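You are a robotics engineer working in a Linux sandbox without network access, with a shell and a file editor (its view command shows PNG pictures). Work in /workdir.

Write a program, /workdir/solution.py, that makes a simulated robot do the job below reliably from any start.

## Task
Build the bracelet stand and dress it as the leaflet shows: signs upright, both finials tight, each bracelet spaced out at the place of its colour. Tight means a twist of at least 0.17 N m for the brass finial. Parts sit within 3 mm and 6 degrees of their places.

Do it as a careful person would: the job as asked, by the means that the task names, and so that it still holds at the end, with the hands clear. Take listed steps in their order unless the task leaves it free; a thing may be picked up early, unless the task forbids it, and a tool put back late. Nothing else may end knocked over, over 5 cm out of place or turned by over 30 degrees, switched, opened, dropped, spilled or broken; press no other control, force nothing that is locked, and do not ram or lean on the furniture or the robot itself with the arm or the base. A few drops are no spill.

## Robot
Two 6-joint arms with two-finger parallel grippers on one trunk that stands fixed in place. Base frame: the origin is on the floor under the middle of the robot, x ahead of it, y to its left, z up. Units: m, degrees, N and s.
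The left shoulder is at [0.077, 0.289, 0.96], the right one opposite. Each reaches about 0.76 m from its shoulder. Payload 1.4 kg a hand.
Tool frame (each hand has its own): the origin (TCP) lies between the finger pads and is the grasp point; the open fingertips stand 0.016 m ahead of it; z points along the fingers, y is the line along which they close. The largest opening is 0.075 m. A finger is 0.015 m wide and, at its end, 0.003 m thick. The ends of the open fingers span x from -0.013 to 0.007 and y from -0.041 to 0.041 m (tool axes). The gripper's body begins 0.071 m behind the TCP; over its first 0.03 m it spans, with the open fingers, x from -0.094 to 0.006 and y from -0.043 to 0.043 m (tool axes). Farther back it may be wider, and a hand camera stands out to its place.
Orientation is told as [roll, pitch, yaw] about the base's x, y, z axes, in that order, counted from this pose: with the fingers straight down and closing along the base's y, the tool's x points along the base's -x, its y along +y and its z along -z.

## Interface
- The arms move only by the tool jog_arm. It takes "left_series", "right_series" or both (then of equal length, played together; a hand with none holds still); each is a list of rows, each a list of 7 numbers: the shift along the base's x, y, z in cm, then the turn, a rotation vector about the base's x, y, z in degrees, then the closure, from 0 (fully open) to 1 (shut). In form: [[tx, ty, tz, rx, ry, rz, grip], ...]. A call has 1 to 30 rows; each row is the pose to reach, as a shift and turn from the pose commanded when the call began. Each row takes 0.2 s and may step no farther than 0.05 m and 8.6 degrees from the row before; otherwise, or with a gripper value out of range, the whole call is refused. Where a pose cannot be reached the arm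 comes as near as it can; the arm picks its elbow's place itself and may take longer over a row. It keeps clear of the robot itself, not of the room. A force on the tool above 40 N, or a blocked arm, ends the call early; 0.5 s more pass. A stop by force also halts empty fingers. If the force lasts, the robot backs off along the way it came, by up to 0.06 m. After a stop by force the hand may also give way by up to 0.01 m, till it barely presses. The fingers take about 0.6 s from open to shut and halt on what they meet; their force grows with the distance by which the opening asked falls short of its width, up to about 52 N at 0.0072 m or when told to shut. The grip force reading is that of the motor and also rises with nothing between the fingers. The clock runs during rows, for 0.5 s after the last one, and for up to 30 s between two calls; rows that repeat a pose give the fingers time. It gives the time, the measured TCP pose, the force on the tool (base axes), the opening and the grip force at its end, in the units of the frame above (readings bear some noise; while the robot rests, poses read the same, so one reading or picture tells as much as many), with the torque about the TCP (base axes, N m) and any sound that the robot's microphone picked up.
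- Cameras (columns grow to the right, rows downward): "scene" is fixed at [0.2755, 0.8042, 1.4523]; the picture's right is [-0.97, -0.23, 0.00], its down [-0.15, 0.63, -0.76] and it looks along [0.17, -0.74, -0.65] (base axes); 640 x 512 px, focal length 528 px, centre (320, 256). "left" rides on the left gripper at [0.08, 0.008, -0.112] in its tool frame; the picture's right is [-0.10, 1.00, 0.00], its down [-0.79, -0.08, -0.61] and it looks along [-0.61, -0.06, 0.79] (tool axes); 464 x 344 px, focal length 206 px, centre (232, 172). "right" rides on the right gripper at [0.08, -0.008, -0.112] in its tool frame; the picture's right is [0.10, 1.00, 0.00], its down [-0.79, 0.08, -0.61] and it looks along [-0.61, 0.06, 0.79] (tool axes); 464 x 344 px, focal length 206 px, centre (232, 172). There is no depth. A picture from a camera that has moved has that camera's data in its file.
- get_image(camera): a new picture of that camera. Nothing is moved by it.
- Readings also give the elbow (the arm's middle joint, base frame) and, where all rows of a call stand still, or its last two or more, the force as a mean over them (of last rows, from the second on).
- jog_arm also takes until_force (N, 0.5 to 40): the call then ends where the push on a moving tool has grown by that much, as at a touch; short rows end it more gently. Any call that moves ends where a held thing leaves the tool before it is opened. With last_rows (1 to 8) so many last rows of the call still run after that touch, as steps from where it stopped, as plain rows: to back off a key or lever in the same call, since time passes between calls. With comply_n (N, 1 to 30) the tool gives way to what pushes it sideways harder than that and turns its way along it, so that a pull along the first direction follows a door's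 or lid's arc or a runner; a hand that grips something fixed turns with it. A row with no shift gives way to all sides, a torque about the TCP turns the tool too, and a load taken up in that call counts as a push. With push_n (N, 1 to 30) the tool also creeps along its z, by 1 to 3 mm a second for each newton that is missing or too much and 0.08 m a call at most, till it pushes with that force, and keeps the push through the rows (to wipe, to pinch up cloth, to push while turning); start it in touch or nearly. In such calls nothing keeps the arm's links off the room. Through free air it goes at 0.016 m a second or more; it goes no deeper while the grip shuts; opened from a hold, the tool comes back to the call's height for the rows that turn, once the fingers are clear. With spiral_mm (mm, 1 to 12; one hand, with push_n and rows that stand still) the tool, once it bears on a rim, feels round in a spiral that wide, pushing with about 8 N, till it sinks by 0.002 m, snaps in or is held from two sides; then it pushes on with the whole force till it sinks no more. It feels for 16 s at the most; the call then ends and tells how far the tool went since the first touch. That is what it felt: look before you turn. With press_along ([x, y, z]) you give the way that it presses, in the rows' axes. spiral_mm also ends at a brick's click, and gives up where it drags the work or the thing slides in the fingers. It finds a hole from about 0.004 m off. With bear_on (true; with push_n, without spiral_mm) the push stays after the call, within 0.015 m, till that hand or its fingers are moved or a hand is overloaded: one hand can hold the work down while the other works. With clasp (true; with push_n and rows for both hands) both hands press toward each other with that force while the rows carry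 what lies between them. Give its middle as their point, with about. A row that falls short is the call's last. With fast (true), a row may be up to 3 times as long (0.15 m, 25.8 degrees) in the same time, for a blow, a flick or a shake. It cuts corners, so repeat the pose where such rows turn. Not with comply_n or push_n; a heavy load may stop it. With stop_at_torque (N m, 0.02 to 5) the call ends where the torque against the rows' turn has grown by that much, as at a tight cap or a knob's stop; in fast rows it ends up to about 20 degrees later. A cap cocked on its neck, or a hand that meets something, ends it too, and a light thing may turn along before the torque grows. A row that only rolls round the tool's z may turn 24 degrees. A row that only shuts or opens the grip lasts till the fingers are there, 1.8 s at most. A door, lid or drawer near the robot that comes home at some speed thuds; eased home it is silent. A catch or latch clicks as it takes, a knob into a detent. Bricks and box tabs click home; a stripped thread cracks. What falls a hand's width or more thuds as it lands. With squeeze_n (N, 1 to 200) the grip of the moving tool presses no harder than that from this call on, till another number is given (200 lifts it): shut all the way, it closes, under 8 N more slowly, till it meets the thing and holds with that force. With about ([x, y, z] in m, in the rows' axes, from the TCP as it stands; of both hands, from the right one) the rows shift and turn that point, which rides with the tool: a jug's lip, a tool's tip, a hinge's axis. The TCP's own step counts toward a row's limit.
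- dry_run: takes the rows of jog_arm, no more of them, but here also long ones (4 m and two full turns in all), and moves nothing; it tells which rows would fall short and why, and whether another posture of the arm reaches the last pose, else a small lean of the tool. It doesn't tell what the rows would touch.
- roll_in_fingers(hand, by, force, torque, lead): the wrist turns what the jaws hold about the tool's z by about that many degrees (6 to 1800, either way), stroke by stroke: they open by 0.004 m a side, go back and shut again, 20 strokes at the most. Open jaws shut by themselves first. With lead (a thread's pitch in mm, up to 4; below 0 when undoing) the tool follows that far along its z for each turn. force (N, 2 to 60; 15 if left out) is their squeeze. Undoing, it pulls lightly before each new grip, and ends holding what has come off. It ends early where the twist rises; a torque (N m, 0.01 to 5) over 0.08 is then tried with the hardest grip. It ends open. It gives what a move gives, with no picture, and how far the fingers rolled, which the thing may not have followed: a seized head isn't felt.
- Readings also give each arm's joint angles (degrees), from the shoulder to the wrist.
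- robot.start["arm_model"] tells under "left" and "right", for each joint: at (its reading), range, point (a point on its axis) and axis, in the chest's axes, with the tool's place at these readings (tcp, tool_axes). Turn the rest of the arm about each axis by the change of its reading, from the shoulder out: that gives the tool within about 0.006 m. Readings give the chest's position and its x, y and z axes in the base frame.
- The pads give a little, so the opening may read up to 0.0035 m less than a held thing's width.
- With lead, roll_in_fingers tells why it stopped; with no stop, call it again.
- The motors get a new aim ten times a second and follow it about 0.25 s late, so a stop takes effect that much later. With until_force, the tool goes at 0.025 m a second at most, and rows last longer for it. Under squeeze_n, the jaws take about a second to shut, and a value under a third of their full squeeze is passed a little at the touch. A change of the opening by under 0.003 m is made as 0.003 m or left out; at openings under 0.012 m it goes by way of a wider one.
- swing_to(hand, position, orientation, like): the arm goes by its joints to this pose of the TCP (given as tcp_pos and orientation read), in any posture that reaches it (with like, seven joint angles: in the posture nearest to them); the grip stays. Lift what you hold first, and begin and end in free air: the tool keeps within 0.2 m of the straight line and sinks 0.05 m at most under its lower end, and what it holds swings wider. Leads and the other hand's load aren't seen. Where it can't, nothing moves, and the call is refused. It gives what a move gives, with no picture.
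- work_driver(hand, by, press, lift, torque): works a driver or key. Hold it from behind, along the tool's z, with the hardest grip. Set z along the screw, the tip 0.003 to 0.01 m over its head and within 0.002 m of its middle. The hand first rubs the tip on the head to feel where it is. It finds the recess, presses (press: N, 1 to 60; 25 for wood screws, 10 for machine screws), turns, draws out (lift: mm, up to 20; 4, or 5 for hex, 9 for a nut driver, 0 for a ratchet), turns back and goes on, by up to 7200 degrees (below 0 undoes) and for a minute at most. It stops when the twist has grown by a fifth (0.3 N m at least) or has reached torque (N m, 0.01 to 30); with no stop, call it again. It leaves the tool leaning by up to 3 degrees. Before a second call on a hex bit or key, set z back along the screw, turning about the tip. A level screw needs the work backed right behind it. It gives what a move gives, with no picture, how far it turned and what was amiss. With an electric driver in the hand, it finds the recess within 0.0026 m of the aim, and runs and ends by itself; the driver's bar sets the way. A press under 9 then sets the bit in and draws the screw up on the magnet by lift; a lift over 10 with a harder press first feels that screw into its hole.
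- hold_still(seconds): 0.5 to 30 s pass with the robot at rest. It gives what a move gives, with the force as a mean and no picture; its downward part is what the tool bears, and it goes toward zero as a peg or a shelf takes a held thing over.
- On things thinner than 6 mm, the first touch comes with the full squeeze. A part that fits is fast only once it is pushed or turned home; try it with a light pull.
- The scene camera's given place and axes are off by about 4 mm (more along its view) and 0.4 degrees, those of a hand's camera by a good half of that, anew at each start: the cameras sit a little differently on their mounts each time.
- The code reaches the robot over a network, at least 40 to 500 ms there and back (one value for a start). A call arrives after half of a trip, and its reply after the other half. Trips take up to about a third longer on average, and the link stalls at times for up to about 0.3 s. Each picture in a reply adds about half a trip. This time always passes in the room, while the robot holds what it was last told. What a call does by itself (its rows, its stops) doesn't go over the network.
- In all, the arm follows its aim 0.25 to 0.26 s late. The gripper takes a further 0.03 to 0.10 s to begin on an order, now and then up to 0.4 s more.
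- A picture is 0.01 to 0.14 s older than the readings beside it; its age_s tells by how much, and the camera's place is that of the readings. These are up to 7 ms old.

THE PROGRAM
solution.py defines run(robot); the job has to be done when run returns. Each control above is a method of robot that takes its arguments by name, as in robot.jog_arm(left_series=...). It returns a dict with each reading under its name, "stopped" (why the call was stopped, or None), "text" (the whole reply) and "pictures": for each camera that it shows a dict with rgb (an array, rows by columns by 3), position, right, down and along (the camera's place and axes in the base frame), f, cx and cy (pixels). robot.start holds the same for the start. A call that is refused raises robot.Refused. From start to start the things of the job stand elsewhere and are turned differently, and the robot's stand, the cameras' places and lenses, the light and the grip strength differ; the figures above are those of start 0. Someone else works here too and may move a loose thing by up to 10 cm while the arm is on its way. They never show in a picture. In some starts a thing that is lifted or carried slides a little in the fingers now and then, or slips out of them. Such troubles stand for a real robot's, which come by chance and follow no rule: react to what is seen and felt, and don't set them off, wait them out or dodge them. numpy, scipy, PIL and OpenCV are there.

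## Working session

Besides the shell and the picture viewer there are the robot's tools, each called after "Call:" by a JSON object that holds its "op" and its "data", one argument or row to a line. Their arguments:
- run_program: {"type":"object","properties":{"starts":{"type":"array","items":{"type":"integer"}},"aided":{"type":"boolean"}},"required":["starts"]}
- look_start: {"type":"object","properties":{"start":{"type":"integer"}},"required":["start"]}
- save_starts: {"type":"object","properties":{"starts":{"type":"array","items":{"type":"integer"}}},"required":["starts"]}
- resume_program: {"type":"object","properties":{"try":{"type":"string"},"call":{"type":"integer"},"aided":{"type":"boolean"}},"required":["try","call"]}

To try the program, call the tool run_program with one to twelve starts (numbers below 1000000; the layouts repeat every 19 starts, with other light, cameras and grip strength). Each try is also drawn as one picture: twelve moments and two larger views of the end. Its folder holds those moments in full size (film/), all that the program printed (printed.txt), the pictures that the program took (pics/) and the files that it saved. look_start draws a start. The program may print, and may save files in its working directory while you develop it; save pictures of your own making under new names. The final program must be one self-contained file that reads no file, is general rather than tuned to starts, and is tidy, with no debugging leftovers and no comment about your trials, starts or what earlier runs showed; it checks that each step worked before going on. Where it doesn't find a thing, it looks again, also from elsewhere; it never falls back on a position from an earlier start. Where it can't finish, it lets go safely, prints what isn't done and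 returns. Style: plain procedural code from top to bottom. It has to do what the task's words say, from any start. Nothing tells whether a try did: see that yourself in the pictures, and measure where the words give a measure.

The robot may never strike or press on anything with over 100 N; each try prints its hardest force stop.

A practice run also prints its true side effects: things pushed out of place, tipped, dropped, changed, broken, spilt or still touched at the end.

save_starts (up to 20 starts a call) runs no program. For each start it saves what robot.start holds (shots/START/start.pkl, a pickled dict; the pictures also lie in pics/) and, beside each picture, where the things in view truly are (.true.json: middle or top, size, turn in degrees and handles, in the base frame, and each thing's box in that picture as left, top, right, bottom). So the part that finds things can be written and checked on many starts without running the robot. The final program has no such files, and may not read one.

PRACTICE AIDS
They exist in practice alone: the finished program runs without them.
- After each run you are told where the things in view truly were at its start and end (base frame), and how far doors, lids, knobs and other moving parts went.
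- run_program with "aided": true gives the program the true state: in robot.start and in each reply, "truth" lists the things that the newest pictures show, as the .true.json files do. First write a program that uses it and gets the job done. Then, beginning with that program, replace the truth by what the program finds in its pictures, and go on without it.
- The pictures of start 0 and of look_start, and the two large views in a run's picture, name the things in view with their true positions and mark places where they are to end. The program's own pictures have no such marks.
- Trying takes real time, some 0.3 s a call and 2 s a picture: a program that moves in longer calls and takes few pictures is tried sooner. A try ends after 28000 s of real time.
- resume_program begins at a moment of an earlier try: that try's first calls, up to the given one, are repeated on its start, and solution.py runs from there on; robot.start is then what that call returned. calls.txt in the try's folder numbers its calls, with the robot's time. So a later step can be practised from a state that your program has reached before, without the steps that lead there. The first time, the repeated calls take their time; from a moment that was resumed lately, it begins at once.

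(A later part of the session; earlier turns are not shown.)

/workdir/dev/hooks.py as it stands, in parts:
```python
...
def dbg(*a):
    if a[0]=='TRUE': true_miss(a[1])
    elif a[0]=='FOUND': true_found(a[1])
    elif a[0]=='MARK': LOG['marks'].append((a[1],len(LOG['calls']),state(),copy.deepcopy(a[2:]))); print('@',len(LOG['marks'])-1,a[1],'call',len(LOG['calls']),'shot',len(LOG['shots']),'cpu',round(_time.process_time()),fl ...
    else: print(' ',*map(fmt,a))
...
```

Call:
{"op": "run_program", "data": {
  "starts": [59,60,63,64,66,67,69]
}}

```text
start 59: the program ran to its end; ended at 2602 s after 952 calls; force stops 0; side effects: none; picture: runs/061_start59/film.png
truly, at the start (base frame, m): weighted stand base middle [0.457, -0.031, 0.754], turned 83.0 degrees; short oak post middle [0.505, 0.2, 0.809], turned -90.0 degrees; square brass collar middle [0.694, 0.235, 0.744], turned -108.0 degrees; velvet bar middle [0.627, 0.359, 0.763], turned -171.0 degrees; tall oak post middle [0.505, 0.26, 0.852], turned -90.0 degrees; square brass collar middle [0.547, 0.467, 0.744], turned -67.0 degrees; velvet bar middle [0.402, -0.306, 0.763], turned -90.0 degrees; sign plate middle [0.51, -0.245, 0.773], turned -90.0 degrees; sign plate middle [0.55, -0.245, 0.773], turned -90.0 degrees; sign plate middle [0.47, -0.245, 0.773], turned -90.0 degrees; wide laced bracelet middle [0.346, -0.324, 0.772], turned -1.0 degrees; wide laced bracelet middle [0.337, 0.153, 0.75], turned -175.0 degrees; wide laced bracelet middle [0.377, 0.34, 0.778], turned -86.0 degrees; wide laced bracelet middle [0.26, -0.148, 0.75], turned 33.0 degrees; wide laced bracelet middle [0.242, 0.155, 0.75], turned 82.0 degrees; wide laced bracelet middle [0.24, 0.404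, 0.75], turned 161.0 degrees
truly, at the end (base frame, m): weighted stand base middle [0.378, -0.001, 0.754], turned -88.0 degrees; square brass collar middle [0.444, 0.002, 0.772], turned -178.0 degrees; velvet bar middle [0.348, -0.002, 0.84], turned 91.0 degrees; tall oak post middle [0.445, 0.002, 0.852], turned -89.0 degrees; square brass collar middle [0.349, -0.001, 0.772], turned -179.0 degrees; velvet bar middle [0.445, 0.001, 0.925], turned 92.0 degrees; sign plate middle [0.29, 0.061, 0.773], turned -88.0 degrees; sign plate middle [0.293, -0.004, 0.773], turned -88.0 degrees; sign plate middle [0.294, -0.068, 0.773], turned -88.0 degrees; wide laced bracelet middle [0.347, 0.088, 0.833], turned 91.0 degrees; wide laced bracelet middle [0.346, 0.043, 0.833], turned 91.0 degrees; wide laced bracelet middle [0.349, -0.046, 0.833], turned 91.0 degrees; wide laced bracelet middle [0.349, -0.092, 0.833], turned -89.0 degrees; wide laced bracelet middle [0.441, 0.091, 0.918], turned 92.0 degrees; wide laced bracelet middle [0.444, 0.047, 0.918], turned 92.0 degrees; wide laced bracelet middle [0.446, -0.043, 0.918], turned 92.0 degrees
The stand is built and dressed.
END calls 952 cpu 150

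start 60: the program ran to its end; ended at 2898 s after 1100 calls; force stops 0; side effects: none; picture: runs/061_start60/film.png
truly, at the start (base frame, m): weighted stand base middle [0.553, 0.125, 0.754], turned 0.0 degrees; short oak post middle [0.605, 0.35, 0.809], turned -90.0 degrees; square brass collar middle [0.724, 0.613, 0.744], turned 103.0 degrees; velvet bar middle [0.424, 0.28, 0.763], turned 0.0 degrees; tall oak post middle [0.605, 0.41, 0.852], turned -90.0 degrees; square brass collar middle [0.652, 0.275, 0.744], turned 32.0 degrees; velvet bar middle [0.492, -0.127, 0.763], turned -91.0 degrees; sign plate middle [0.61, -0.095, 0.773], turned -90.0 degrees; sign plate middle [0.65, -0.095, 0.773], turned -90.0 degrees; sign plate middle [0.57, -0.095, 0.773], turned -90.0 degrees; wide laced bracelet middle [0.385, -0.174, 0.778], turned -90.0 degrees; wide laced bracelet middle [0.362, 0.362, 0.778], turned -92.0 degrees; wide laced bracelet middle [0.537, 0.439, 0.772], turned 26.0 degrees; wide laced bracelet middle [0.355, 0.064, 0.75], turned 12.0 degrees; wide laced bracelet middle [0.363, 0.409, 0.778], turned -92.0 degrees; wide laced bracelet middle [0.438, 0.598, 0.75], turned 164.0 degrees
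truly, at the end (base frame, m): weighted stand base middle [0.408, 0.062, 0.754], turned -90.0 degrees; square brass collar middle [0.377, 0.061, 0.772], turned 1.0 degrees; velvet bar middle [0.378, 0.062, 0.84], turned -89.0 degrees; tall oak post middle [0.474, 0.062, 0.852], turned -91.0 degrees; square brass collar middle [0.474, 0.063, 0.772], turned -90.0 degrees; velvet bar middle [0.474, 0.062, 0.925], turned -91.0 degrees; sign plate middle [0.321, 0.125, 0.773], turned -90.0 degrees; sign plate middle [0.322, 0.061, 0.773], turned -89.0 degrees; wide laced bracelet middle [0.377, 0.151, 0.833], turned -89.0 degrees; wide laced bracelet middle [0.378, 0.108, 0.833], turned -88.0 degrees; wide laced bracelet middle [0.379, 0.017, 0.833], turned -87.0 degrees; wide laced bracelet middle [0.381, -0.027, 0.833], turned -90.0 degrees; wide laced bracelet middle [0.476, 0.151, 0.918], turned 89.0 degrees; wide laced bracelet middle [0.474, 0.108, 0.918], turned 90.0 degrees; wide laced bracelet middle [0.473, 0.017, 0.918], turned -92.0 degrees; wide laced bracelet middle [0.471, -0.028, 0.918], turned -90.0 degrees
The stand is built and dressed.
END calls 1100 cpu 157

start 63: the program ran to its end; ended at 3120 s after 1129 calls; force stops 0; side effects: none; picture: runs/061_start63/film.png
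truly, at the start (base frame, m): weighted stand base middle [0.547, 0.094, 0.754], turned 177.0 degrees; short oak post middle [0.555, 0.3, 0.809], turned -90.0 degrees; square brass collar middle [0.493, 0.637, 0.744], turned -112.0 degrees; velvet bar middle [0.471, 0.376, 0.763], turned 94.0 degrees; tall oak post middle [0.555, 0.36, 0.852], turned -90.0 degrees; square brass collar middle [0.651, 0.461, 0.744], turned 35.0 degrees; velvet bar middle [0.445, -0.198, 0.763], turned -93.0 degrees; sign plate middle [0.56, -0.145, 0.773], turned -90.0 degrees; sign plate middle [0.6, -0.145, 0.773], turned -90.0 degrees; sign plate middle [0.52, -0.145, 0.773], turned -90.0 degrees; wide laced bracelet middle [0.358, -0.207, 0.778], turned -85.0 degrees; wide laced bracelet middle [0.341, 0.193, 0.778], turned -92.0 degrees; wide laced bracelet middle [0.345, 0.289, 0.778], turned -92.0 degrees; wide laced bracelet middle [0.329, 0.04, 0.75], turned -153.0 degrees; wide laced bracelet middle [0.343, 0.241, 0.778], turned -92.0 degrees; wide laced bracelet middle [0.36, 0.464, 0.75], turned -140.0 degrees
truly, at the end (base frame, m): weighted stand base middle [0.365, 0.033, 0.754], turned -90.0 degrees; square brass collar middle [0.431, 0.033, 0.772], turned 180.0 degrees; velvet bar middle [0.431, 0.033, 0.925], turned -92.0 degrees; tall oak post middle [0.431, 0.033, 0.852], turned -92.0 degrees; square brass collar middle [0.335, 0.033, 0.772], turned -91.0 degrees; velvet bar middle [0.335, 0.034, 0.84], turned -90.0 degrees; sign plate middle [0.279, 0.097, 0.773], turned -90.0 degrees; sign plate middle [0.279, 0.033, 0.773], turned -90.0 degrees; sign plate middle [0.279, -0.031, 0.773], turned -90.0 degrees; wide laced bracelet middle [0.335, 0.122,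 0.833], turned -90.0 degrees; wide laced bracelet middle [0.334, 0.079, 0.833], turned -90.0 degrees; wide laced bracelet middle [0.334, -0.012, 0.833], turned -90.0 degrees; wide laced bracelet middle [0.336, -0.056, 0.833], turned -90.0 degrees; wide laced bracelet middle [0.434, 0.123, 0.918], turned 92.0 degrees; wide laced bracelet middle [0.434, 0.078, 0.918], turned 88.0 degrees; wide laced bracelet middle [0.43, -0.011, 0.918], turned -92.0 degrees
The stand is built and dressed.
END calls 1129 cpu 167

start 64: the program ran to its end; ended at 3033 s after 1045 calls; force stops 0; side effects: none; picture: runs/061_start64/film.png
truly, at the start (base frame, m): weighted stand base middle [0.466, -0.029, 0.754], turned -92.0 degrees; short oak post middle [0.505, 0.2, 0.809], turned -90.0 degrees; square brass collar middle [0.447, 0.148, 0.744], turned -124.0 degrees; velvet bar middle [0.6, 0.371, 0.763], turned -103.0 degrees; tall oak post middle [0.505, 0.26, 0.852], turned -90.0 degrees; square brass collar middle [0.354, 0.451, 0.744], turned 31.0 degrees; velvet bar middle [0.488, -0.464, 0.763], turned -91.0 degrees; sign plate middle [0.51, -0.245, 0.773], turned -90.0 degrees; sign plate middle [0.55, -0.245, 0.773], turned -90.0 degrees; sign plate middle [0.47, -0.245, 0.773], turned -90.0 degrees; wide laced bracelet middle [0.255, -0.328, 0.778], turned -89.0 degrees; wide laced bracelet middle [0.264, 0.056, 0.75], turned -77.0 degrees; wide laced bracelet middle [0.35, 0.253, 0.778], turned -100.0 degrees; wide laced bracelet middle [0.291, -0.128, 0.75], turned -93.0 degrees; wide laced bracelet middle [0.342, 0.206, 0.778], turned -100.0 degrees; wide laced bracelet middle [0.359, 0.3, 0.778], turned -100.0 degrees
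truly, at the end (base frame, m): weighted stand base middle [0.372, 0.007, 0.754], turned -89.0 degrees; velvet bar middle [0.438, 0.008, 0.925], turned 90.0 degrees; tall oak post middle [0.438, 0.008, 0.852], turned -90.0 degrees; square brass collar middle [0.438, 0.008, 0.772], turned 1.0 degrees; wide laced bracelet middle [0.343, -0.084, 0.833], turned -89.0 degrees; wide laced bracelet middle [0.439, 0.098, 0.918], turned 90.0 degrees; wide laced bracelet middle [0.437, 0.053, 0.918], turned 91.0 degrees; wide laced bracelet middle [0.438, -0.037, 0.918], turned -89.0 degrees; wide laced bracelet middle [0.438, -0.083, 0.918], turned 91.0 degrees; brass finial middle [0.438, 0.008, 0.958], turned 172.0 degrees; bangle tray middle [0.254, -0.304, 0.748], turned -89.0 degrees
The stand is built and dressed.
END calls 1045 cpu 160

start 66: the program ran to its end; ended at 2794 s after 1121 calls; force stops 0; side effects: none; picture: runs/061_start66/film.png
truly, at the start (base frame, m): weighted stand base middle [0.321, 0.006, 0.754], turned -24.0 degrees; short oak post middle [0.455, 0.2, 0.809], turned -90.0 degrees; square brass collar middle [0.538, 0.313, 0.744], turned -162.0 degrees; velvet bar middle [0.371, 0.417, 0.763], turned -109.0 degrees; tall oak post middle [0.455, 0.26, 0.852], turned -90.0 degrees; square brass collar middle [0.345, 0.211, 0.744], turned 115.0 degrees; velvet bar middle [0.54, -0.187, 0.763], turned 91.0 degrees; sign plate middle [0.46, -0.245, 0.773], turned -90.0 degrees; sign plate middle [0.5, -0.245, 0.773], turned -90.0 degrees; sign plate middle [0.42, -0.245, 0.773], turned -90.0 degrees; wide laced bracelet middle [0.295, -0.277, 0.778], turned -89.0 degrees; wide laced bracelet middle [0.207, 0.22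, 0.778], turned -94.0 degrees; wide laced bracelet middle [0.214, 0.316, 0.778], turned -94.0 degrees; wide laced bracelet middle [0.203, -0.281, 0.772], turned -21.0 degrees; wide laced bracelet middle [0.211, 0.268, 0.778], turned -94.0 degrees; wide laced bracelet middle [0.239, 0.474, 0.75], turned 7.0 degrees
truly, at the end (base frame, m): weighted stand base middle [0.358, -0.004, 0.754], turned -91.0 degrees; square brass collar middle [0.424, -0.004, 0.772], turned 89.0 degrees; velvet bar middle [0.328, -0.003, 0.84], turned 89.0 degrees; tall oak post middle [0.424, -0.005, 0.852], turned -90.0 degrees; square brass collar middle [0.328, -0.003, 0.772], turned 179.0 degrees; velvet bar middle [0.424, -0.004, 0.925], turned 90.0 degrees; sign plate middle [0.273, 0.062, 0.773], turned -90.0 degrees; sign plate middle [0.272, -0.004, 0.773], turned -91.0 degrees; sign plate middle [0.271, -0.066, 0.773], turned -91.0 degrees; wide laced bracelet middle [0.329, 0.086, 0.833], turned -91.0 degrees; wide laced bracelet middle [0.326, 0.041, 0.833], turned -90.0 degrees; wide laced bracelet middle [0.326, -0.047, 0.833], turned -91.0 degrees; wide laced bracelet middle [0.324, -0.094, 0.833], turned -91.0 degrees; wide laced bracelet middle [0.425, 0.084, 0.918], turned 91.0 degrees; wide laced bracelet middle [0.426, 0.039, 0.918], turned 89.0 degrees; wide laced bracelet middle [0.425, -0.049, 0.918], turned -90.0 degrees
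The stand is built and dressed.
END calls 1121 cpu 190

start 67: the program ran to its end; ended at 2714 s after 1061 calls; force stops 0; side effects: none; picture: runs/061_start67/film.png
truly, at the start (base frame, m): weighted stand base middle [0.475, -0.05, 0.754], turned -90.0 degrees; short oak post middle [0.555, 0.15, 0.809], turned -90.0 degrees; square brass collar middle [0.472, 0.117, 0.744], turned -2.0 degrees; velvet bar middle [0.649, 0.014, 0.763], turned 81.0 degrees; tall oak post middle [0.555, 0.21, 0.852], turned -90.0 degrees; square brass collar middle [0.443, 0.45, 0.744], turned -141.0 degrees; velvet bar middle [0.455, -0.321, 0.763], turned -97.0 degrees; sign plate middle [0.56, -0.295, 0.773], turned -90.0 degrees; sign plate middle [0.6, -0.295, 0.773], turned -90.0 degrees; sign plate middle [0.52, -0.295, 0.773], turned -90.0 degrees; wide laced bracelet middle [0.347, -0.405, 0.778], turned -84.0 degrees; wide laced bracelet middle [0.305, 0.091, 0.75], turned 88.0 degrees; wide laced bracelet middle [0.429, 0.305, 0.75], turned -20.0 degrees; wide laced bracelet middle [0.305, -0.187, 0.75], turned -149.0 degrees; wide laced bracelet middle [0.474, 0.201, 0.772], turned -149.0 degrees; wide laced bracelet middle [0.311, 0.331, 0.778], turned -90.0 degrees
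truly, at the end (base frame, m): weighted stand base middle [0.367, -0.015, 0.754], turned -90.0 degrees; velvet bar middle [0.432, -0.015, 0.925], turned 91.0 degrees; tall oak post middle [0.432, -0.015, 0.852], turned -178.0 degrees; square brass collar middle [0.433, -0.015, 0.772], turned 180.0 degrees; velvet bar middle [0.337, -0.016, 0.84], turned -91.0 degrees; sign plate middle [0.281, 0.049, 0.773], turned -90.0 degrees; sign plate middle [0.281, -0.016, 0.773], turned -90.0 degrees; sign plate middle [0.281, -0.08, 0.773], turned -90.0 degrees; wide laced bracelet middle [0.338, 0.074, 0.833], turned 89.0 degrees; wide laced bracelet middle [0.338, 0.029, 0.833], turned 89.0 degrees; wide laced bracelet middle [0.337, -0.06, 0.833], turned 89.0 degrees; wide laced bracelet middle [0.336, -0.106, 0.833], turned -90.0 degrees; wide laced bracelet middle [0.43, 0.074, 0.918], turned 91.0 degrees; wide laced bracelet middle [0.433, 0.029, 0.918], turned 91.0 degrees; wide laced bracelet middle [0.432, -0.061, 0.918], turned -89.0 degrees; wide laced bracelet middle [0.434, -0.105, 0.918], turned -90.0 degrees
The stand is built and dressed.
END calls 1061 cpu 154

start 69: the program ran to its end; ended at 3262 s after 1315 calls; force stops 0; side effects: none; picture: runs/061_start69/film.png
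truly, at the start (base frame, m): weighted stand base middle [0.446, 0.121, 0.754], turned -178.0 degrees; short oak post middle [0.605, 0.3, 0.809], turned -90.0 degrees; square brass collar middle [0.756, 0.316, 0.744], turned 127.0 degrees; velvet bar middle [0.553, 0.404, 0.763], turned -92.0 degrees; tall oak post middle [0.605, 0.36, 0.852], turned -90.0 degrees; square brass collar middle [0.63, 0.508, 0.744], turned -39.0 degrees; velvet bar middle [0.483, -0.177, 0.763], turned -93.0 degrees; sign plate middle [0.61, -0.145, 0.773], turned -90.0 degrees; sign plate middle [0.65, -0.145, 0.773], turned -90.0 degrees; sign plate middle [0.57, -0.145, 0.773], turned -90.0 degrees; wide laced bracelet middle [0.387, -0.228, 0.778], turned -96.0 degrees; wide laced bracelet middle [0.357, 0.321, 0.772], turned 176.0 degrees; wide laced bracelet middle [0.44, 0.426, 0.778], turned -84.0 degrees; wide laced bracelet middle [0.325, -0.049, 0.75], turned -89.0 degrees; wide laced bracelet middle [0.445, 0.378, 0.778], turned -84.0 degrees; wide laced bracelet middle [0.383, 0.568, 0.75], turned -82.0 degrees
truly, at the end (base frame, m): weighted stand base middle [0.411, 0.06, 0.754], turned -89.0 degrees; square brass collar middle [0.381, 0.06, 0.772], turned 0.0 degrees; velvet bar middle [0.381, 0.06, 0.84], turned 90.0 degrees; tall oak post middle [0.477, 0.061, 0.852], turned -89.0 degrees; square brass collar middle [0.477, 0.061, 0.772], turned -90.0 degrees; velvet bar middle [0.478, 0.06, 0.925], turned -89.0 degrees; sign plate middle [0.325, 0.124, 0.773], turned -90.0 degrees; sign plate middle [0.325, 0.059, 0.773], turned -90.0 degrees; sign plate middle [0.326, -0.005, 0.773], turned -89.0 degrees; wide laced bracelet middle [0.384, 0.149, 0.833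], turned -90.0 degrees; wide laced bracelet middle [0.382, 0.106, 0.833], turned 90.0 degrees; wide laced bracelet middle [0.383, 0.016, 0.833], turned 89.0 degrees; wide laced bracelet middle [0.381, -0.03, 0.833], turned -90.0 degrees; wide laced bracelet middle [0.476, 0.15, 0.918], turned 90.0 degrees; wide laced bracelet middle [0.478, 0.106, 0.918], turned 90.0 degrees; wide laced bracelet middle [0.477, 0.015, 0.918], turned -89.0 degrees
The stand is built and dressed.
END calls 1315 cpu 196
```

```bash
cd /workdir; ls runs/061_start69 runs/061_start69/film | head -40; grep -h "TRUE.*bracelet" runs/058_start{23,24,32,33,37}/dbg.txt | awk '{print $4,$5,$6,$7,$8,$9}' | tr -d '[]' | awk '{a+=$1*$1;b+=$2*$2;n++; if($1>2.4||$1<-2.4||$2>2.4||$2<-2.4)print} END{print n,sqrt(a/n),sqrt(b/n)}'; grep "TRUE bar\|TRUE tall\|TRUE short" runs/05[78]_start*/dbg.txt | cut -d/ -f2,3 | sed 's/dbg.txt://' | awk '{printf "%s %s %s | ", $1,$3,$(NF-2)}'; cat dev/src/pb_fit.py
```

```text
runs/061_start69:
calls.txt
dbg.txt
film
film.png
log.pkl
pics
printed.txt
solution.py

runs/061_start69/film:
00_0s.png
01_57s.png
02_155s.png
03_257s.png
04_437s.png
05_838s.png
06_1038s.png
07_1431s.png
08_1768s.png
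09_2185s.png
10_2986s.png
11_3262s.png
0.5 2.5 0.3 yaw -1 tilt
-97.2 0.4 -84.7 yaw 0 tilt
-95.4 0.5 -84.7 yaw 0 tilt
1.2 92.2 0.3 yaw 2 tilt
-95.4 0.5 -84.7 yaw 0 tilt
1.0 -10.5 6.3 yaw -1 tilt
-0.2 -2.5 0.3 yaw -1 tilt
-0.5 2.5 0.3 yaw 0 tilt
-95.2 -0.5 -84.7 yaw 0 tilt
-95.5 1.5 -84.7 yaw 0 tilt
-95.5 1.5 -84.7 yaw 0 tilt
2.5 -0.8 0.3 yaw 0 tilt
1.2 89.2 0.3 yaw -1 tilt
-95.5 1.5 -84.7 yaw 0 tilt
2.5 -0.8 0.3 yaw 0 tilt
-94.2 1.5 -84.7 yaw 0 tilt
-0.0 14.2 0.3 yaw 7 tilt
0.3 -2.8 0.3 yaw -2 tilt
-94.5 3.5 -84.7 yaw 0 tilt
1.5 3.5 0.3 yaw 0 tilt
0.2 91.2 0.3 yaw 0 tilt
0.2 91.2 0.3 yaw 0 tilt
-94.4 -0.5 -84.7 yaw 0 tilt
-94.4 -0.5 -84.7 yaw 0 tilt
-94.4 -0.5 -84.7 yaw 0 tilt
-94.4 -0.5 -84.7 yaw 0 tilt
-3.5 -2.6 0.3 yaw 1 tilt
-94.2 1.5 -84.7 yaw 1 tilt
0.2 3.2 0.3 yaw 0 tilt
-96.4 -1.5 -84.7 yaw 1 tilt
-96.4 -1.5 -84.7 yaw 1 tilt
-0.6 3.2 0.3 yaw 1 tilt
1.8 -2.5 0.3 yaw 1 tilt
1.2 92.2 0.3 yaw -1 tilt
-95.4 -1.5 -84.7 yaw 1 tilt
-1.0 3.0 0.3 yaw 1 tilt
-95.0 0.0 -84.7 yaw 0 tilt
-95.0 0.0 -84.7 yaw 0 tilt
-96.0 -2.0 -84.7 yaw -1 tilt
2.0 90.0 0.3 yaw 0 tilt
-96.0 -2.0 -84.7 yaw -1 tilt
-96.0 -2.0 -84.7 yaw -1 tilt
110 42.6329 21.37
057_start0/ tall 1 | 057_start0/ short 0 | 057_start0/ bar 0 | 057_start0/ bar 0 | 057_start10/ tall 0 | 057_start10/ short 0 | 057_start10/ bar -1 | 057_start10/ bar -1 | 057_start11/ tall 0 | 057_start11/ short 1 | 057_start11/ bar 0 | 057_start11/ bar 0 | 057_start15/ tall 1 | 057_start15/ short 0 | 057_start15/ bar 0 | 057_start15/ bar 0 | 057_start16/ tall 0 | 057_start16/ short 0 | 057_start16/ bar 0 | 057_start16/ bar 0 | 057_start4/ tall 0 | 057_start4/ short 0 | 057_start4/ bar 0 | 057_start4/ bar 0 | 057_start6/ tall 1 | 057_start6/ short 0 | 057_start6/ bar 0 | 057_start6/ bar 0 | 057_start7/ tall 0 | 057_start7/ short 0 | 057_start7/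 bar 0 | 057_start7/ bar 0 | 057_start8/ tall 0 | 057_start8/ short 1 | 057_start8/ bar 0 | 057_start8/ bar 0 | 058_start23/ tall 0 | 058_start23/ short 0 | 058_start23/ bar 0 | 058_start23/ bar 0 | 058_start24/ tall 1 | 058_start24/ short 1 | 058_start24/ bar 0 | 058_start24/ bar 0 | 058_start32/ tall 0 | 058_start32/ short 0 | 058_start32/ bar 0 | 058_start32/ bar 0 | 058_start33/ tall 0 | 058_start33/ short 0 | 058_start33/ bar 0 | 058_start33/ bar 0 | 058_start37/ tall 0 | 058_start37/ short 0 | 058_start37/ bar 0 | 058_start37/ bar 0 | 

# ---------------------------------------------------------------- fitting parts together

# How a kind goes in: the corner that leads (mm), and along x and y: the tilt toward it, how far aside of its mate it comes down (mm)
# and the force (N) with which it then slides up to it. The last two are negative where the held part has the hole.
ENTRIES = {"sign": ((2, 27, -27), (14, 8), (1.2, 2.5, 0), (1.1, 1.4, 0)), "post": ((10, 10, 0), (8, 8), (3.5, 3.5, 0), (1, 1, 0)),
           "collar": ((11, 11, -4.5), (9, 9), (-2, -2, 0), (-1.2, -1.2, 0)), "bar": ((7.5, 7.5, -23), (8, 8), (-2.5, -2.5, 0), (-1.4, -1.4, 0)),
           "finial": ((2, 2, -11), (11, 11), (-1.8, -1.8, 0), (-1, -1, 0))}
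WAYS = np.array([[1, 1, 0], [1, -1, 0], [-1, 1, 0], [-1, -1, 0]])
# A post leans in its socket by this share of its height before it resists.
POST_PLAY = 0.045
# The entry in stages: rows; shares of the way aside and of the mate's play; height (mm); shares of both tilts; shares of both
# sideways forces; and the downward force (N).
ENTRY_STAGES = [(0, 1, 0, 4, 1, 1, 0, 0, 0), (4, 1, 0, -3, 1, 1, 0, 0, 0), (2, 1, 0, -3, 1, 1, 0, 0, 2.5),
                (4, -0.3, -1, -3, 1, 1, 1.2, 1.2, 2.5), (2, -0.3, -1, -4, 1, 1, 1.2, 1.2, 2.5),
                (5, -0.3, -1, -4, 0, 1, 1, 1.8, 2), (1, -0.3, -1, -4, 0, 1, 1, 1.8, 2),
                (6, -0.3, -1, -5, 0, 0, 0.7, 1.3, 2.5), (3, 0, -0.3, -6, 0, 0, 0.2, 0.3, 3.5)]


def stages(*keys):
    """Values, one a row, that go evenly from each key (rows, values...) to the next."""
    keys = np.array(keys, float)
    return np.stack([np.interp(np.arange(1, keys[:, 0].sum() + 1), np.cumsum(keys[:, 0]), column) for column in keys[:, 1:].T], -1)


def entry_poses(entry, mouth, way):
    """Poses of a part about the mouth of its place, row by row, the forces on its leading corner, and that corner."""
    corner, (along, across), aside, force, play = entry
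    rows, corner = stages(*ENTRY_STAGES), (way + UP) * corner / 1000
    places = rows[:, 2:3] * UP + (rows[:, 1:2] * play - rows[:, :1] * aside) * way
    tilts = pose(rot(rows[:, [4, 3, 3]] * [-way[1] * across, way[0] * along, 0]))
    forces = (rows[:, [5, 6, 6]] * force * way) @ mouth[:3, :3].T - rows[:, 7:] * UP
    return mouth @ pose(p=corner + places / 1000) @ tilts @ pose(p=-corner), forces, corner


def best_ways(hand, entry, mouth, post):
    """The corners toward which the held part can be tilted, first the one with the most room."""
    costs = []
    for way in WAYS:
        poses = entry_poses(entry, mouth, way)[0][::3]
        q = joints_for(hand, poses @ inv(ARMS[hand]["hold"]))
        room = min(arm_room(hand, q, ARMS[hand]["width"], [post]).min(), thing_room(THINGS[ARMS[hand]["held"]]["kind"], poses, [post or "base"]).min())
        costs.append(strain(q).max() + 100 * max(0.015 - room, 0) if room > 0 else np.inf)
    dbg("ways", np.array(costs))
    return [WAYS[k] for k in np.argsort(costs) if np.isfinite(costs[k])]


def catch(robot, hand, entry, mouth, way):
    """Dip one corner into its mate, slide up to it and straighten, first one way and then the other.
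    Gives how deep (m) the part then is."""
    poses, forces, corner = entry_poses(entry, mouth, way)
    carry(robot, hand, poses[0], 0.008)
    dbg("catch", way[:2], (put(inv(mouth) @ held_pose(hand), [corner])[0] - corner) * 1000)
    for part in np.split(np.arange(len(poses)), [6, 12, 18]):
        press(robot, hand, poses[part], np.c_[forces, 0 * forces][part], corner)
        reached = put(inv(mouth) @ held_pose(hand), [corner])[0] - corner
        dbg("   ..", reached * 1000, turn_of(inv(mouth) @ held_pose(hand)))
        if (reached * way * np.sign(entry[3])).max() > 0.007 + entry[4] / 1000:
            return 0.0
    return -reached[2]


def entry_for(step):
    """A kind's entry, widened by how far (mm) its post leans at that height."""
    corner, tilts, aside, force = ENTRIES[step["family"]]
    play = POST_PLAY * (SHAFT[step["post"]] + TENON * (step["family"] != "collar")) if step["post"] else 0
    return corner, tilts, np.array(aside) - play / 2 * (step["family"] != "finial"), force, play


def anchor(robot, hand, mate, picture=None):
    """The pose that takes a part of the stand from where it is noted to where this hand's camera sees it.
    The base stands in for a part that is hidden; if neither is there, the base counts as lost."""
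    picture, thing, base = picture or snap(robot, hand), THINGS[mate], THINGS["base"]["pose"]
    if ARMS[hand]["held"]:
        see_hold(hand, picture)
    view = view_with_load(hand, picture, mate, "base")
    seen, share, count, _ = refine("base", base, [view], [3, 3, 2, 0.5, 0.5, 1], 5)
    offset, merit = seen @ inv(base) if share > 0.6 else np.eye(4), 0.0
    dbg("base", off(offset @ thing["pose"], thing["pose"]), share, count)
    if mate != "base":
        seen, merit = track(thing["kind"], offset @ thing["pose"], [view], [2, 2, 1, 1, 1, 1.5])
        dbg("mate", off(seen @ shift(z=SHAFT.get(mate, 0) / 1000), thing["pose"] @ shift(z=SHAFT.get(mate, 0) / 1000)), merit)
        offset = seen @ inv(thing["pose"]) if merit > 0.4 else offset
    if count > 25 and share < 0.3 and merit < 0.25:
        THINGS["base"]["state"] = "guessed"
        raise RuntimeError("the base isn't where it was")
    return offset


def enter_mouth(robot, hand, goal, step):
    """Lead the held part into or over its mate, by another corner at each try. Gives how deep (m) it then is."""
    entry, mouth = entry_for(step), goal @ shift(z=step["depth"])
    if not (ways := best_ways(hand, entry, mouth, step["post"])):
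        raise RuntimeError("no room to tilt it")
    if step["post"]:
        carry(robot, hand, mouth @ shift(z=0.004), 0.008)
    return catch(robot, hand, entry, mouth, ways[step["attempt"] % len(ways)])


def insert(robot, hand, P, step, mate):
    """Set a sign or post into the base, or a collar or bar over its post. Tells whether it went home.
    One that has slid in the fingers unseen seems to stay high, so later tries allow for that."""
    goal = anchor(robot, hand, mate) @ P
    return enter_mouth(robot, hand, goal, step) > 0.006 and sink(robot, hand, goal, 5) < (0.016 if step["attempt"] > 1 else 0.003)


def withdraw(robot, hand, step):
    """Take the held part straight off its place, if it is there."""
    base, now = THINGS["base"]["pose"], held_pose(hand)
    place, out = (base @ step["place"])[:3, 3], base[:3, :3] @ step["out"]
    left = (place + out - now[:3, 3]) @ unit(out)
    if 0.002 < left < np.linalg.norm(out) + 0.03 and np.linalg.norm(np.cross(place - now[:3, 3], unit(out))) < 0.03:
        relax(robot, hand)
        if step["family"] == "bracelet":
            carry(robot, hand, now := moved(now, SAG + (place[2] - now[2, 3]) * UP), 0.006)
        carry(robot, hand, moved(now, left * unit(out)), 0.006)


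def hang(robot, hand, P, step, mate):
    """Lower a bracelet onto its bar, and again with a corrected aim till it is at its place."""
    along, bias = THINGS["base"]["pose"][:3, :3] @ unit(step["out"]), 0.0
    for left in range(6)[::-1]:
        goal = anchor(robot, hand, mate) @ P
        carry(robot, hand, moved(goal, -bias * along - 0.001 * UP), 0.004)
        miss = (held_pose(hand) - goal)[:3, 3] @ along
        dbg("hung", off(held_pose(hand), goal), bias * 1000)
        if abs(miss) < 0.0008 or not left:
            break
        bias += 0.7 * miss
        carry(robot, hand, moved(goal, 0.012 * along + SAG), 0.005)


def thread(robot, hand, P, step, mate):
    """Pass a bracelet over the end of its bar and along to its place. Tells whether it went on."""
    out, goal = THINGS["base"]["pose"][:3, :3] @ step["out"], moved(anchor(robot, hand, mate) @ P, SAG)
    carry(robot, hand, moved(goal, out - 0.008 * unit(out)), 0.008)
    dbg("mouth", off(held_pose(hand), moved(goal, out)))
    carry(robot, hand, moved(goal, 0.012 * unit(out)), 0.008)
    if (held_pose(hand) - goal)[:3, 3] @ unit(out) > 0.018:
        return False
    hang(robot, hand, P, step, mate)
    return True
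```

```bash
cd /workdir; cat > dev/skim.sh <<'E'
#!/bin/bash
# skim.sh RUN: the unusual lines of each try
for d in /workdir/runs/$1_start*; do
echo "== ${d##*/} takes $(grep -c '^  take ' $d/dbg.txt) parks $(grep -c '^  park ' $d/dbg.txt) hovers $(grep -c '^@.* hover' $d/dbg.txt) hung $(grep -c '^  hung' $d/dbg.txt) $(tail -2 $d/dbg.txt | tr '\n' ' ' | cut -c1-60)"
grep -v "^@\|^END\|^The stand" $d/dbg.txt | grep "^[a-zA-Z]\|FOUND\|LOST\|stayed\|  push \|follow" | sed 's/; the commanded.*//; s/ axes x.*TRUE/ TRUE/; s/ axes x.*//; s/ \[[-0-9. ]*\]$//' | cut -c1-130 | head -${2:-14}
done
E
chmod +x dev/skim.sh; dev/skim.sh 061
```

```text
== 061_start59 takes 21 parks 0 hovers 22 hung 18 The stand is built and dressed. END calls 952 cpu 150 
== 061_start60 takes 27 parks 2 hovers 20 hung 33 The stand is built and dressed. END calls 1100 cpu 157 
  push collar 2 left [0.729 0.610] [-0.057 -0.057 0.000]
  FOUND collar 2 upright
== 061_start63 takes 30 parks 5 hovers 22 hung 22 The stand is built and dressed. END calls 1129 cpu 167 
base: it isn't where it was
  stayed base [0.7 0.2 0.1 0.1 -0.0 0.5] 0.1025
  FOUND base upright
== 061_start64 takes 27 parks 2 hovers 22 hung 24 The stand is built and dressed. END calls 1045 cpu 160 
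== 061_start66 takes 33 parks 4 hovers 21 hung 26 The stand is built and dressed. END calls 1121 cpu 190 
  stayed yellow bracelet [-3.0 3.2 0.0 0.0 -0.0 -1.5] 0.5392
== 061_start67 takes 29 parks 3 hovers 21 hung 24 The stand is built and dressed. END calls 1061 cpu 154 
  stayed yellow bracelet [-3.9 3.3 -0.2 0.0 -0.0 -0.0] 0.2064
  FOUND yellow bracelet upright
== 061_start69 takes 33 parks 3 hovers 20 hung 46 The stand is built and dressed. END calls 1315 cpu 196 
base: the left arm was stopped: stopped in row 5 (left hand): the held thing left the tool
  stayed base [0.4 0.5 -0.1 -0.0 -0.0 -0.1] 0.1246
  FOUND base upright
  push collar 1 left [0.631 0.508] [-0.021 0.077 0.000]
  FOUND collar 1 upright
  push collar 2 left [0.757 0.316] [-0.043 0.025 0.000]
  FOUND collar 2 upright
  push collar 2 left [0.724 0.340] [-0.092 -0.092 0.000]
  FOUND collar 2 upright
  push collar 2 left [0.675 0.289] [-0.040 -0.069 0.000]
  FOUND collar 2 upright
```

```bash
cd /workdir/runs; for d in 061_start66 061_start67 058_start24; do echo == $d; grep -B9 -A3 "stayed yellow" $d/dbg.txt | cut -c1-150; done; echo; grep -n "hung\|CHECK" 061_start69/dbg.txt | sed -n 12,62p | cut -c1-100
```

```text
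== 061_start66
  hung [0.2 -3.3 1.5 -0.5 -0.2 -0.0] 0
  hold [-0.0 -0.0 0.0 0.0 -0.0 0.0] 0.1881 0.1881 0.0664
  base [0.7 -0.7 -2.1 0.1 0.1 -0.5] 0.6316 35
  mate [-1.9 -0.5 -2.0 0.1 0.1 -1.4] 0.4034
  hung [0.2 -1.4 2.5 -0.7 0.0 -0.1] 2.307
  hold [0.0 -0.0 0.0 0.0 -0.0 -0.0] 0.1722 0.1722 0.0664
  base [-0.2 0.3 -1.2 0.1 0.1 -0.3] 0.7059 31
  mate [-2.2 1.9 -0.9 0.3 0.4 -1.0] 0.4626
  hung [0.9 -0.8 1.3 -0.8 -0.1 -0.2] 3.323
  stayed yellow bracelet [-3.0 3.2 0.0 0.0 -0.0 -1.5] 0.5392
@ 28 step yellow bracelet call 688 shot 137 cpu 121
  base [0.0 0.0 0.0 0.0 0.0 0.0] 0.4364 52
  mate [-1.4 2.8 -0.3 0.4 -0.0 -0.3] 0.6698
== 061_start67
  at [0.8 -0.1 -0.2 0.1 -0.4 -0.2]
  width 0.0665 0.065
  hold [-3.1 -0.0 0.1 0.1 0.2 0.0] 0.3649 0.3417 0.0665
  hold [-0.0 0.0 -0.0 0.0 0.0 -0.0] 0.5884 0.5884 0.0665
  down [-0.3 -0.3 -3.4 0.0 0.4 0.1]
@ 27 step yellow bracelet call 688 shot 135 cpu 98
  take yellow bracelet ('left', 5) [0.503 0.400 0.772] tool z [0.000 0.342 -0.940]
  seen [-0.3 -0.6 -0.0 -0.0 -0.0 0.7] 0.1472
@ 28 step yellow bracelet call 693 shot 136 cpu 99
  stayed yellow bracelet [-3.9 3.3 -0.2 0.0 -0.0 -0.0] 0.2064
     fits upright 0.69 leaning 0.68 leaning 0.67 leaning 0.67
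  candidate yellow bracelet 0.6423 upright [0.483 0.398 0.772] -> 0.6898 upright [0.482 0.397 0.773]
  FOUND yellow bracelet upright [0.482 0.397 0.773] axes x [-0.040 0.999 -0.000] z [-0.000 0.000 1.000]
== 058_start24
  hold [-0.0 0.0 0.0 -0.0 -0.0 0.0] 0.1369 0.1369 0.0666
  base [0.0 0.0 0.0 0.0 0.0 0.0] 0.525 37
  mate [-0.1 1.2 0.5 0.6 0.1 -1.1] 0.4871
  hung [0.7 -1.0 2.2 -0.4 -0.2 0.1] 0
  hold [-0.0 0.0 0.0 0.0 0.0 0.0] 0.1347 0.1347 0.0666
  base [-0.1 -0.5 0.2 -0.0 -0.0 -0.3] 0.625 37
  mate [-0.8 0.0 0.6 0.3 0.1 -1.3] 0.4048
  hung [0.8 -0.7 2.0 -0.2 -0.1 0.1] 0.6886
  TRUE yellow bracelet [1.0 -10.5 6.3] yaw -1 tilt 15
  stayed yellow bracelet [-0.6 -1.2 0.2 0.0 -0.0 -1.5] 0.4874
@ 36 step yellow bracelet call 772 shot 154 cpu 113
  base [-0.8 1.0 0.4 0.1 -0.1 -0.2] 0.9123 54
  mate [-0.1 0.7 1.1 0.0 -0.1 -0.6] 0.6436

410:  hung [1.0 0.7 -0.5 -0.1 -0.2 -0.1] 0
413:  CHECK yellow bracelet [1.2 -0.4 -0.0] 0.6965 0.4549
429:  hung [2.7 2.7 -0.3 0.1 -0.2 0.3] 0
433:  hung [1.7 0.1 -0.9 -0.1 0.1 0.3] 1.899
436:  CHECK teal bracelet [1.2 0.1 -0.0] 2.388 0.5605
452:  hung [1.3 1.5 -0.1 0.1 -0.2 -0.3] 0
456:  hung [0.7 0.9 0.0 0.3 -0.4 -0.1] -1.052
460:  hung [1.8 -0.1 0.1 0.1 -0.6 -0.2] -1.657
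463:  CHECK purple bracelet [-1.8 -0.1 0.0] 4.201 0.6603
473:  hung [1.8 -0.7 -0.9 -0.3 -0.4 -0.1] 0
477:  CHECK purple bracelet [-1.1 0.1 -0.1] 0.8632 0.5763
493:  hung [0.7 4.4 -0.2 0.3 -0.6 0.1] 0
497:  hung [0.8 -0.3 -0.3 0.1 -0.0 0.1] 3.044
500:  CHECK orange bracelet [-2.6 -1.1 0.0] 0.8975 0.5369
510:  hung [1.0 1.1 -1.3 -0.1 0.2 -0.0] 0
514:  hung [0.1 1.9 -1.0 -0.1 0.3 0.3] 0.7737
518:  hung [0.6 -0.2 -1.0 0.0 0.3 0.3] 2.097
522:  CHECK orange bracelet [-1.2 -0.6 -0.0] 3.084 0.4647
538:  hung [1.1 1.4 -0.1 0.3 -0.3 -0.2] 0
542:  hung [1.5 0.2 -0.1 -0.1 -0.4 0.0] -0.9945
545:  CHECK white bracelet [-0.317 -0.213 -0.011] 0.8299 0.3441
561:  hung [0.9 1.7 0.5 -0.4 0.3 -0.1] 0
565:  hung [2.0 0.7 0.1 -0.6 0.1 -0.1] 1.183
568:  CHECK red bracelet [2.8 0.0 -0.1] 1.026 0.5129
578:  hung [1.0 1.9 -0.5 -0.1 0.2 -0.1] 0
582:  hung [0.7 2.8 -1.2 0.4 0.2 0.3] 1.346
586:  hung [2.0 -1.0 -1.1 -0.1 0.1 0.2] 3.295
590:  hung [1.4 0.3 -0.7 -0.0 0.2 0.2] 2.593
594:  CHECK red bracelet [0.712 -0.057 -0.007] 0.6578 0.5094
610:  hung [3.0 1.0 2.2 0.3 -0.4 -0.2] 0
614:  hung [3.5 0.1 1.4 0.2 -0.3 -0.2] -0.6844
617:  CHECK blue bracelet [-1.9 -0.2 -0.0] 3.938 0.5898
627:  hung [1.4 1.8 0.2 0.1 -0.3 0.0] 0
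631:  hung [3.2 1.7 3.9 0.4 -0.8 -0.1] -1.239
635:  hung [2.4 -1.6 0.4 -0.0 -0.5 -0.0] -2.407
639:  hung [2.4 -0.3 0.1 0.3 -0.2 -0.2] -1.282
643:  CHECK blue bracelet [1.6 -0.1 -0.0] 0.9892 0.5193
653:  hung [0.6 1.0 -0.5 0.0 -0.4 0.3] 0
657:  hung [1.2 1.0 -0.3 0.3 -0.6 0.1] -0.6792
661:  hung [1.0 -2.7 -0.7 -0.1 -0.2 -0.1] -1.334
665:  hung [0.6 2.1 -0.1 -0.1 -0.4 -0.0] 0.588
669:  hung [0.9 -0.2 -0.8 -0.2 -0.1 -0.2] -0.8591
673:  CHECK blue bracelet [-1.0 0.2 -0.1] 0.9148 0.5485
689:  hung [2.9 0.5 0.1 -0.2 -0.3 0.3] 0
692:  CHECK green bracelet [3.6 0.7 -0.1] 1.957 0.5241
702:  hung [-0.3 -1.4 -1.0 -0.2 0.1 -0.4] 0
706:  hung [0.9 5.8 -1.3 0.3 0.2 0.2] -0.9865
710:  hung [2.0 0.7 -1.1 0.3 0.1 0.2] 3.091
714:  CHECK green bracelet [4.2 -0.1 -0.1] 3.456 0.5179
724:  hung [2.1 2.2 0.2 -0.2 -0.1 0.1] 0
728:  hung [4.6 5.2 1.1 0.3 -0.6 0.8] 1.555
```

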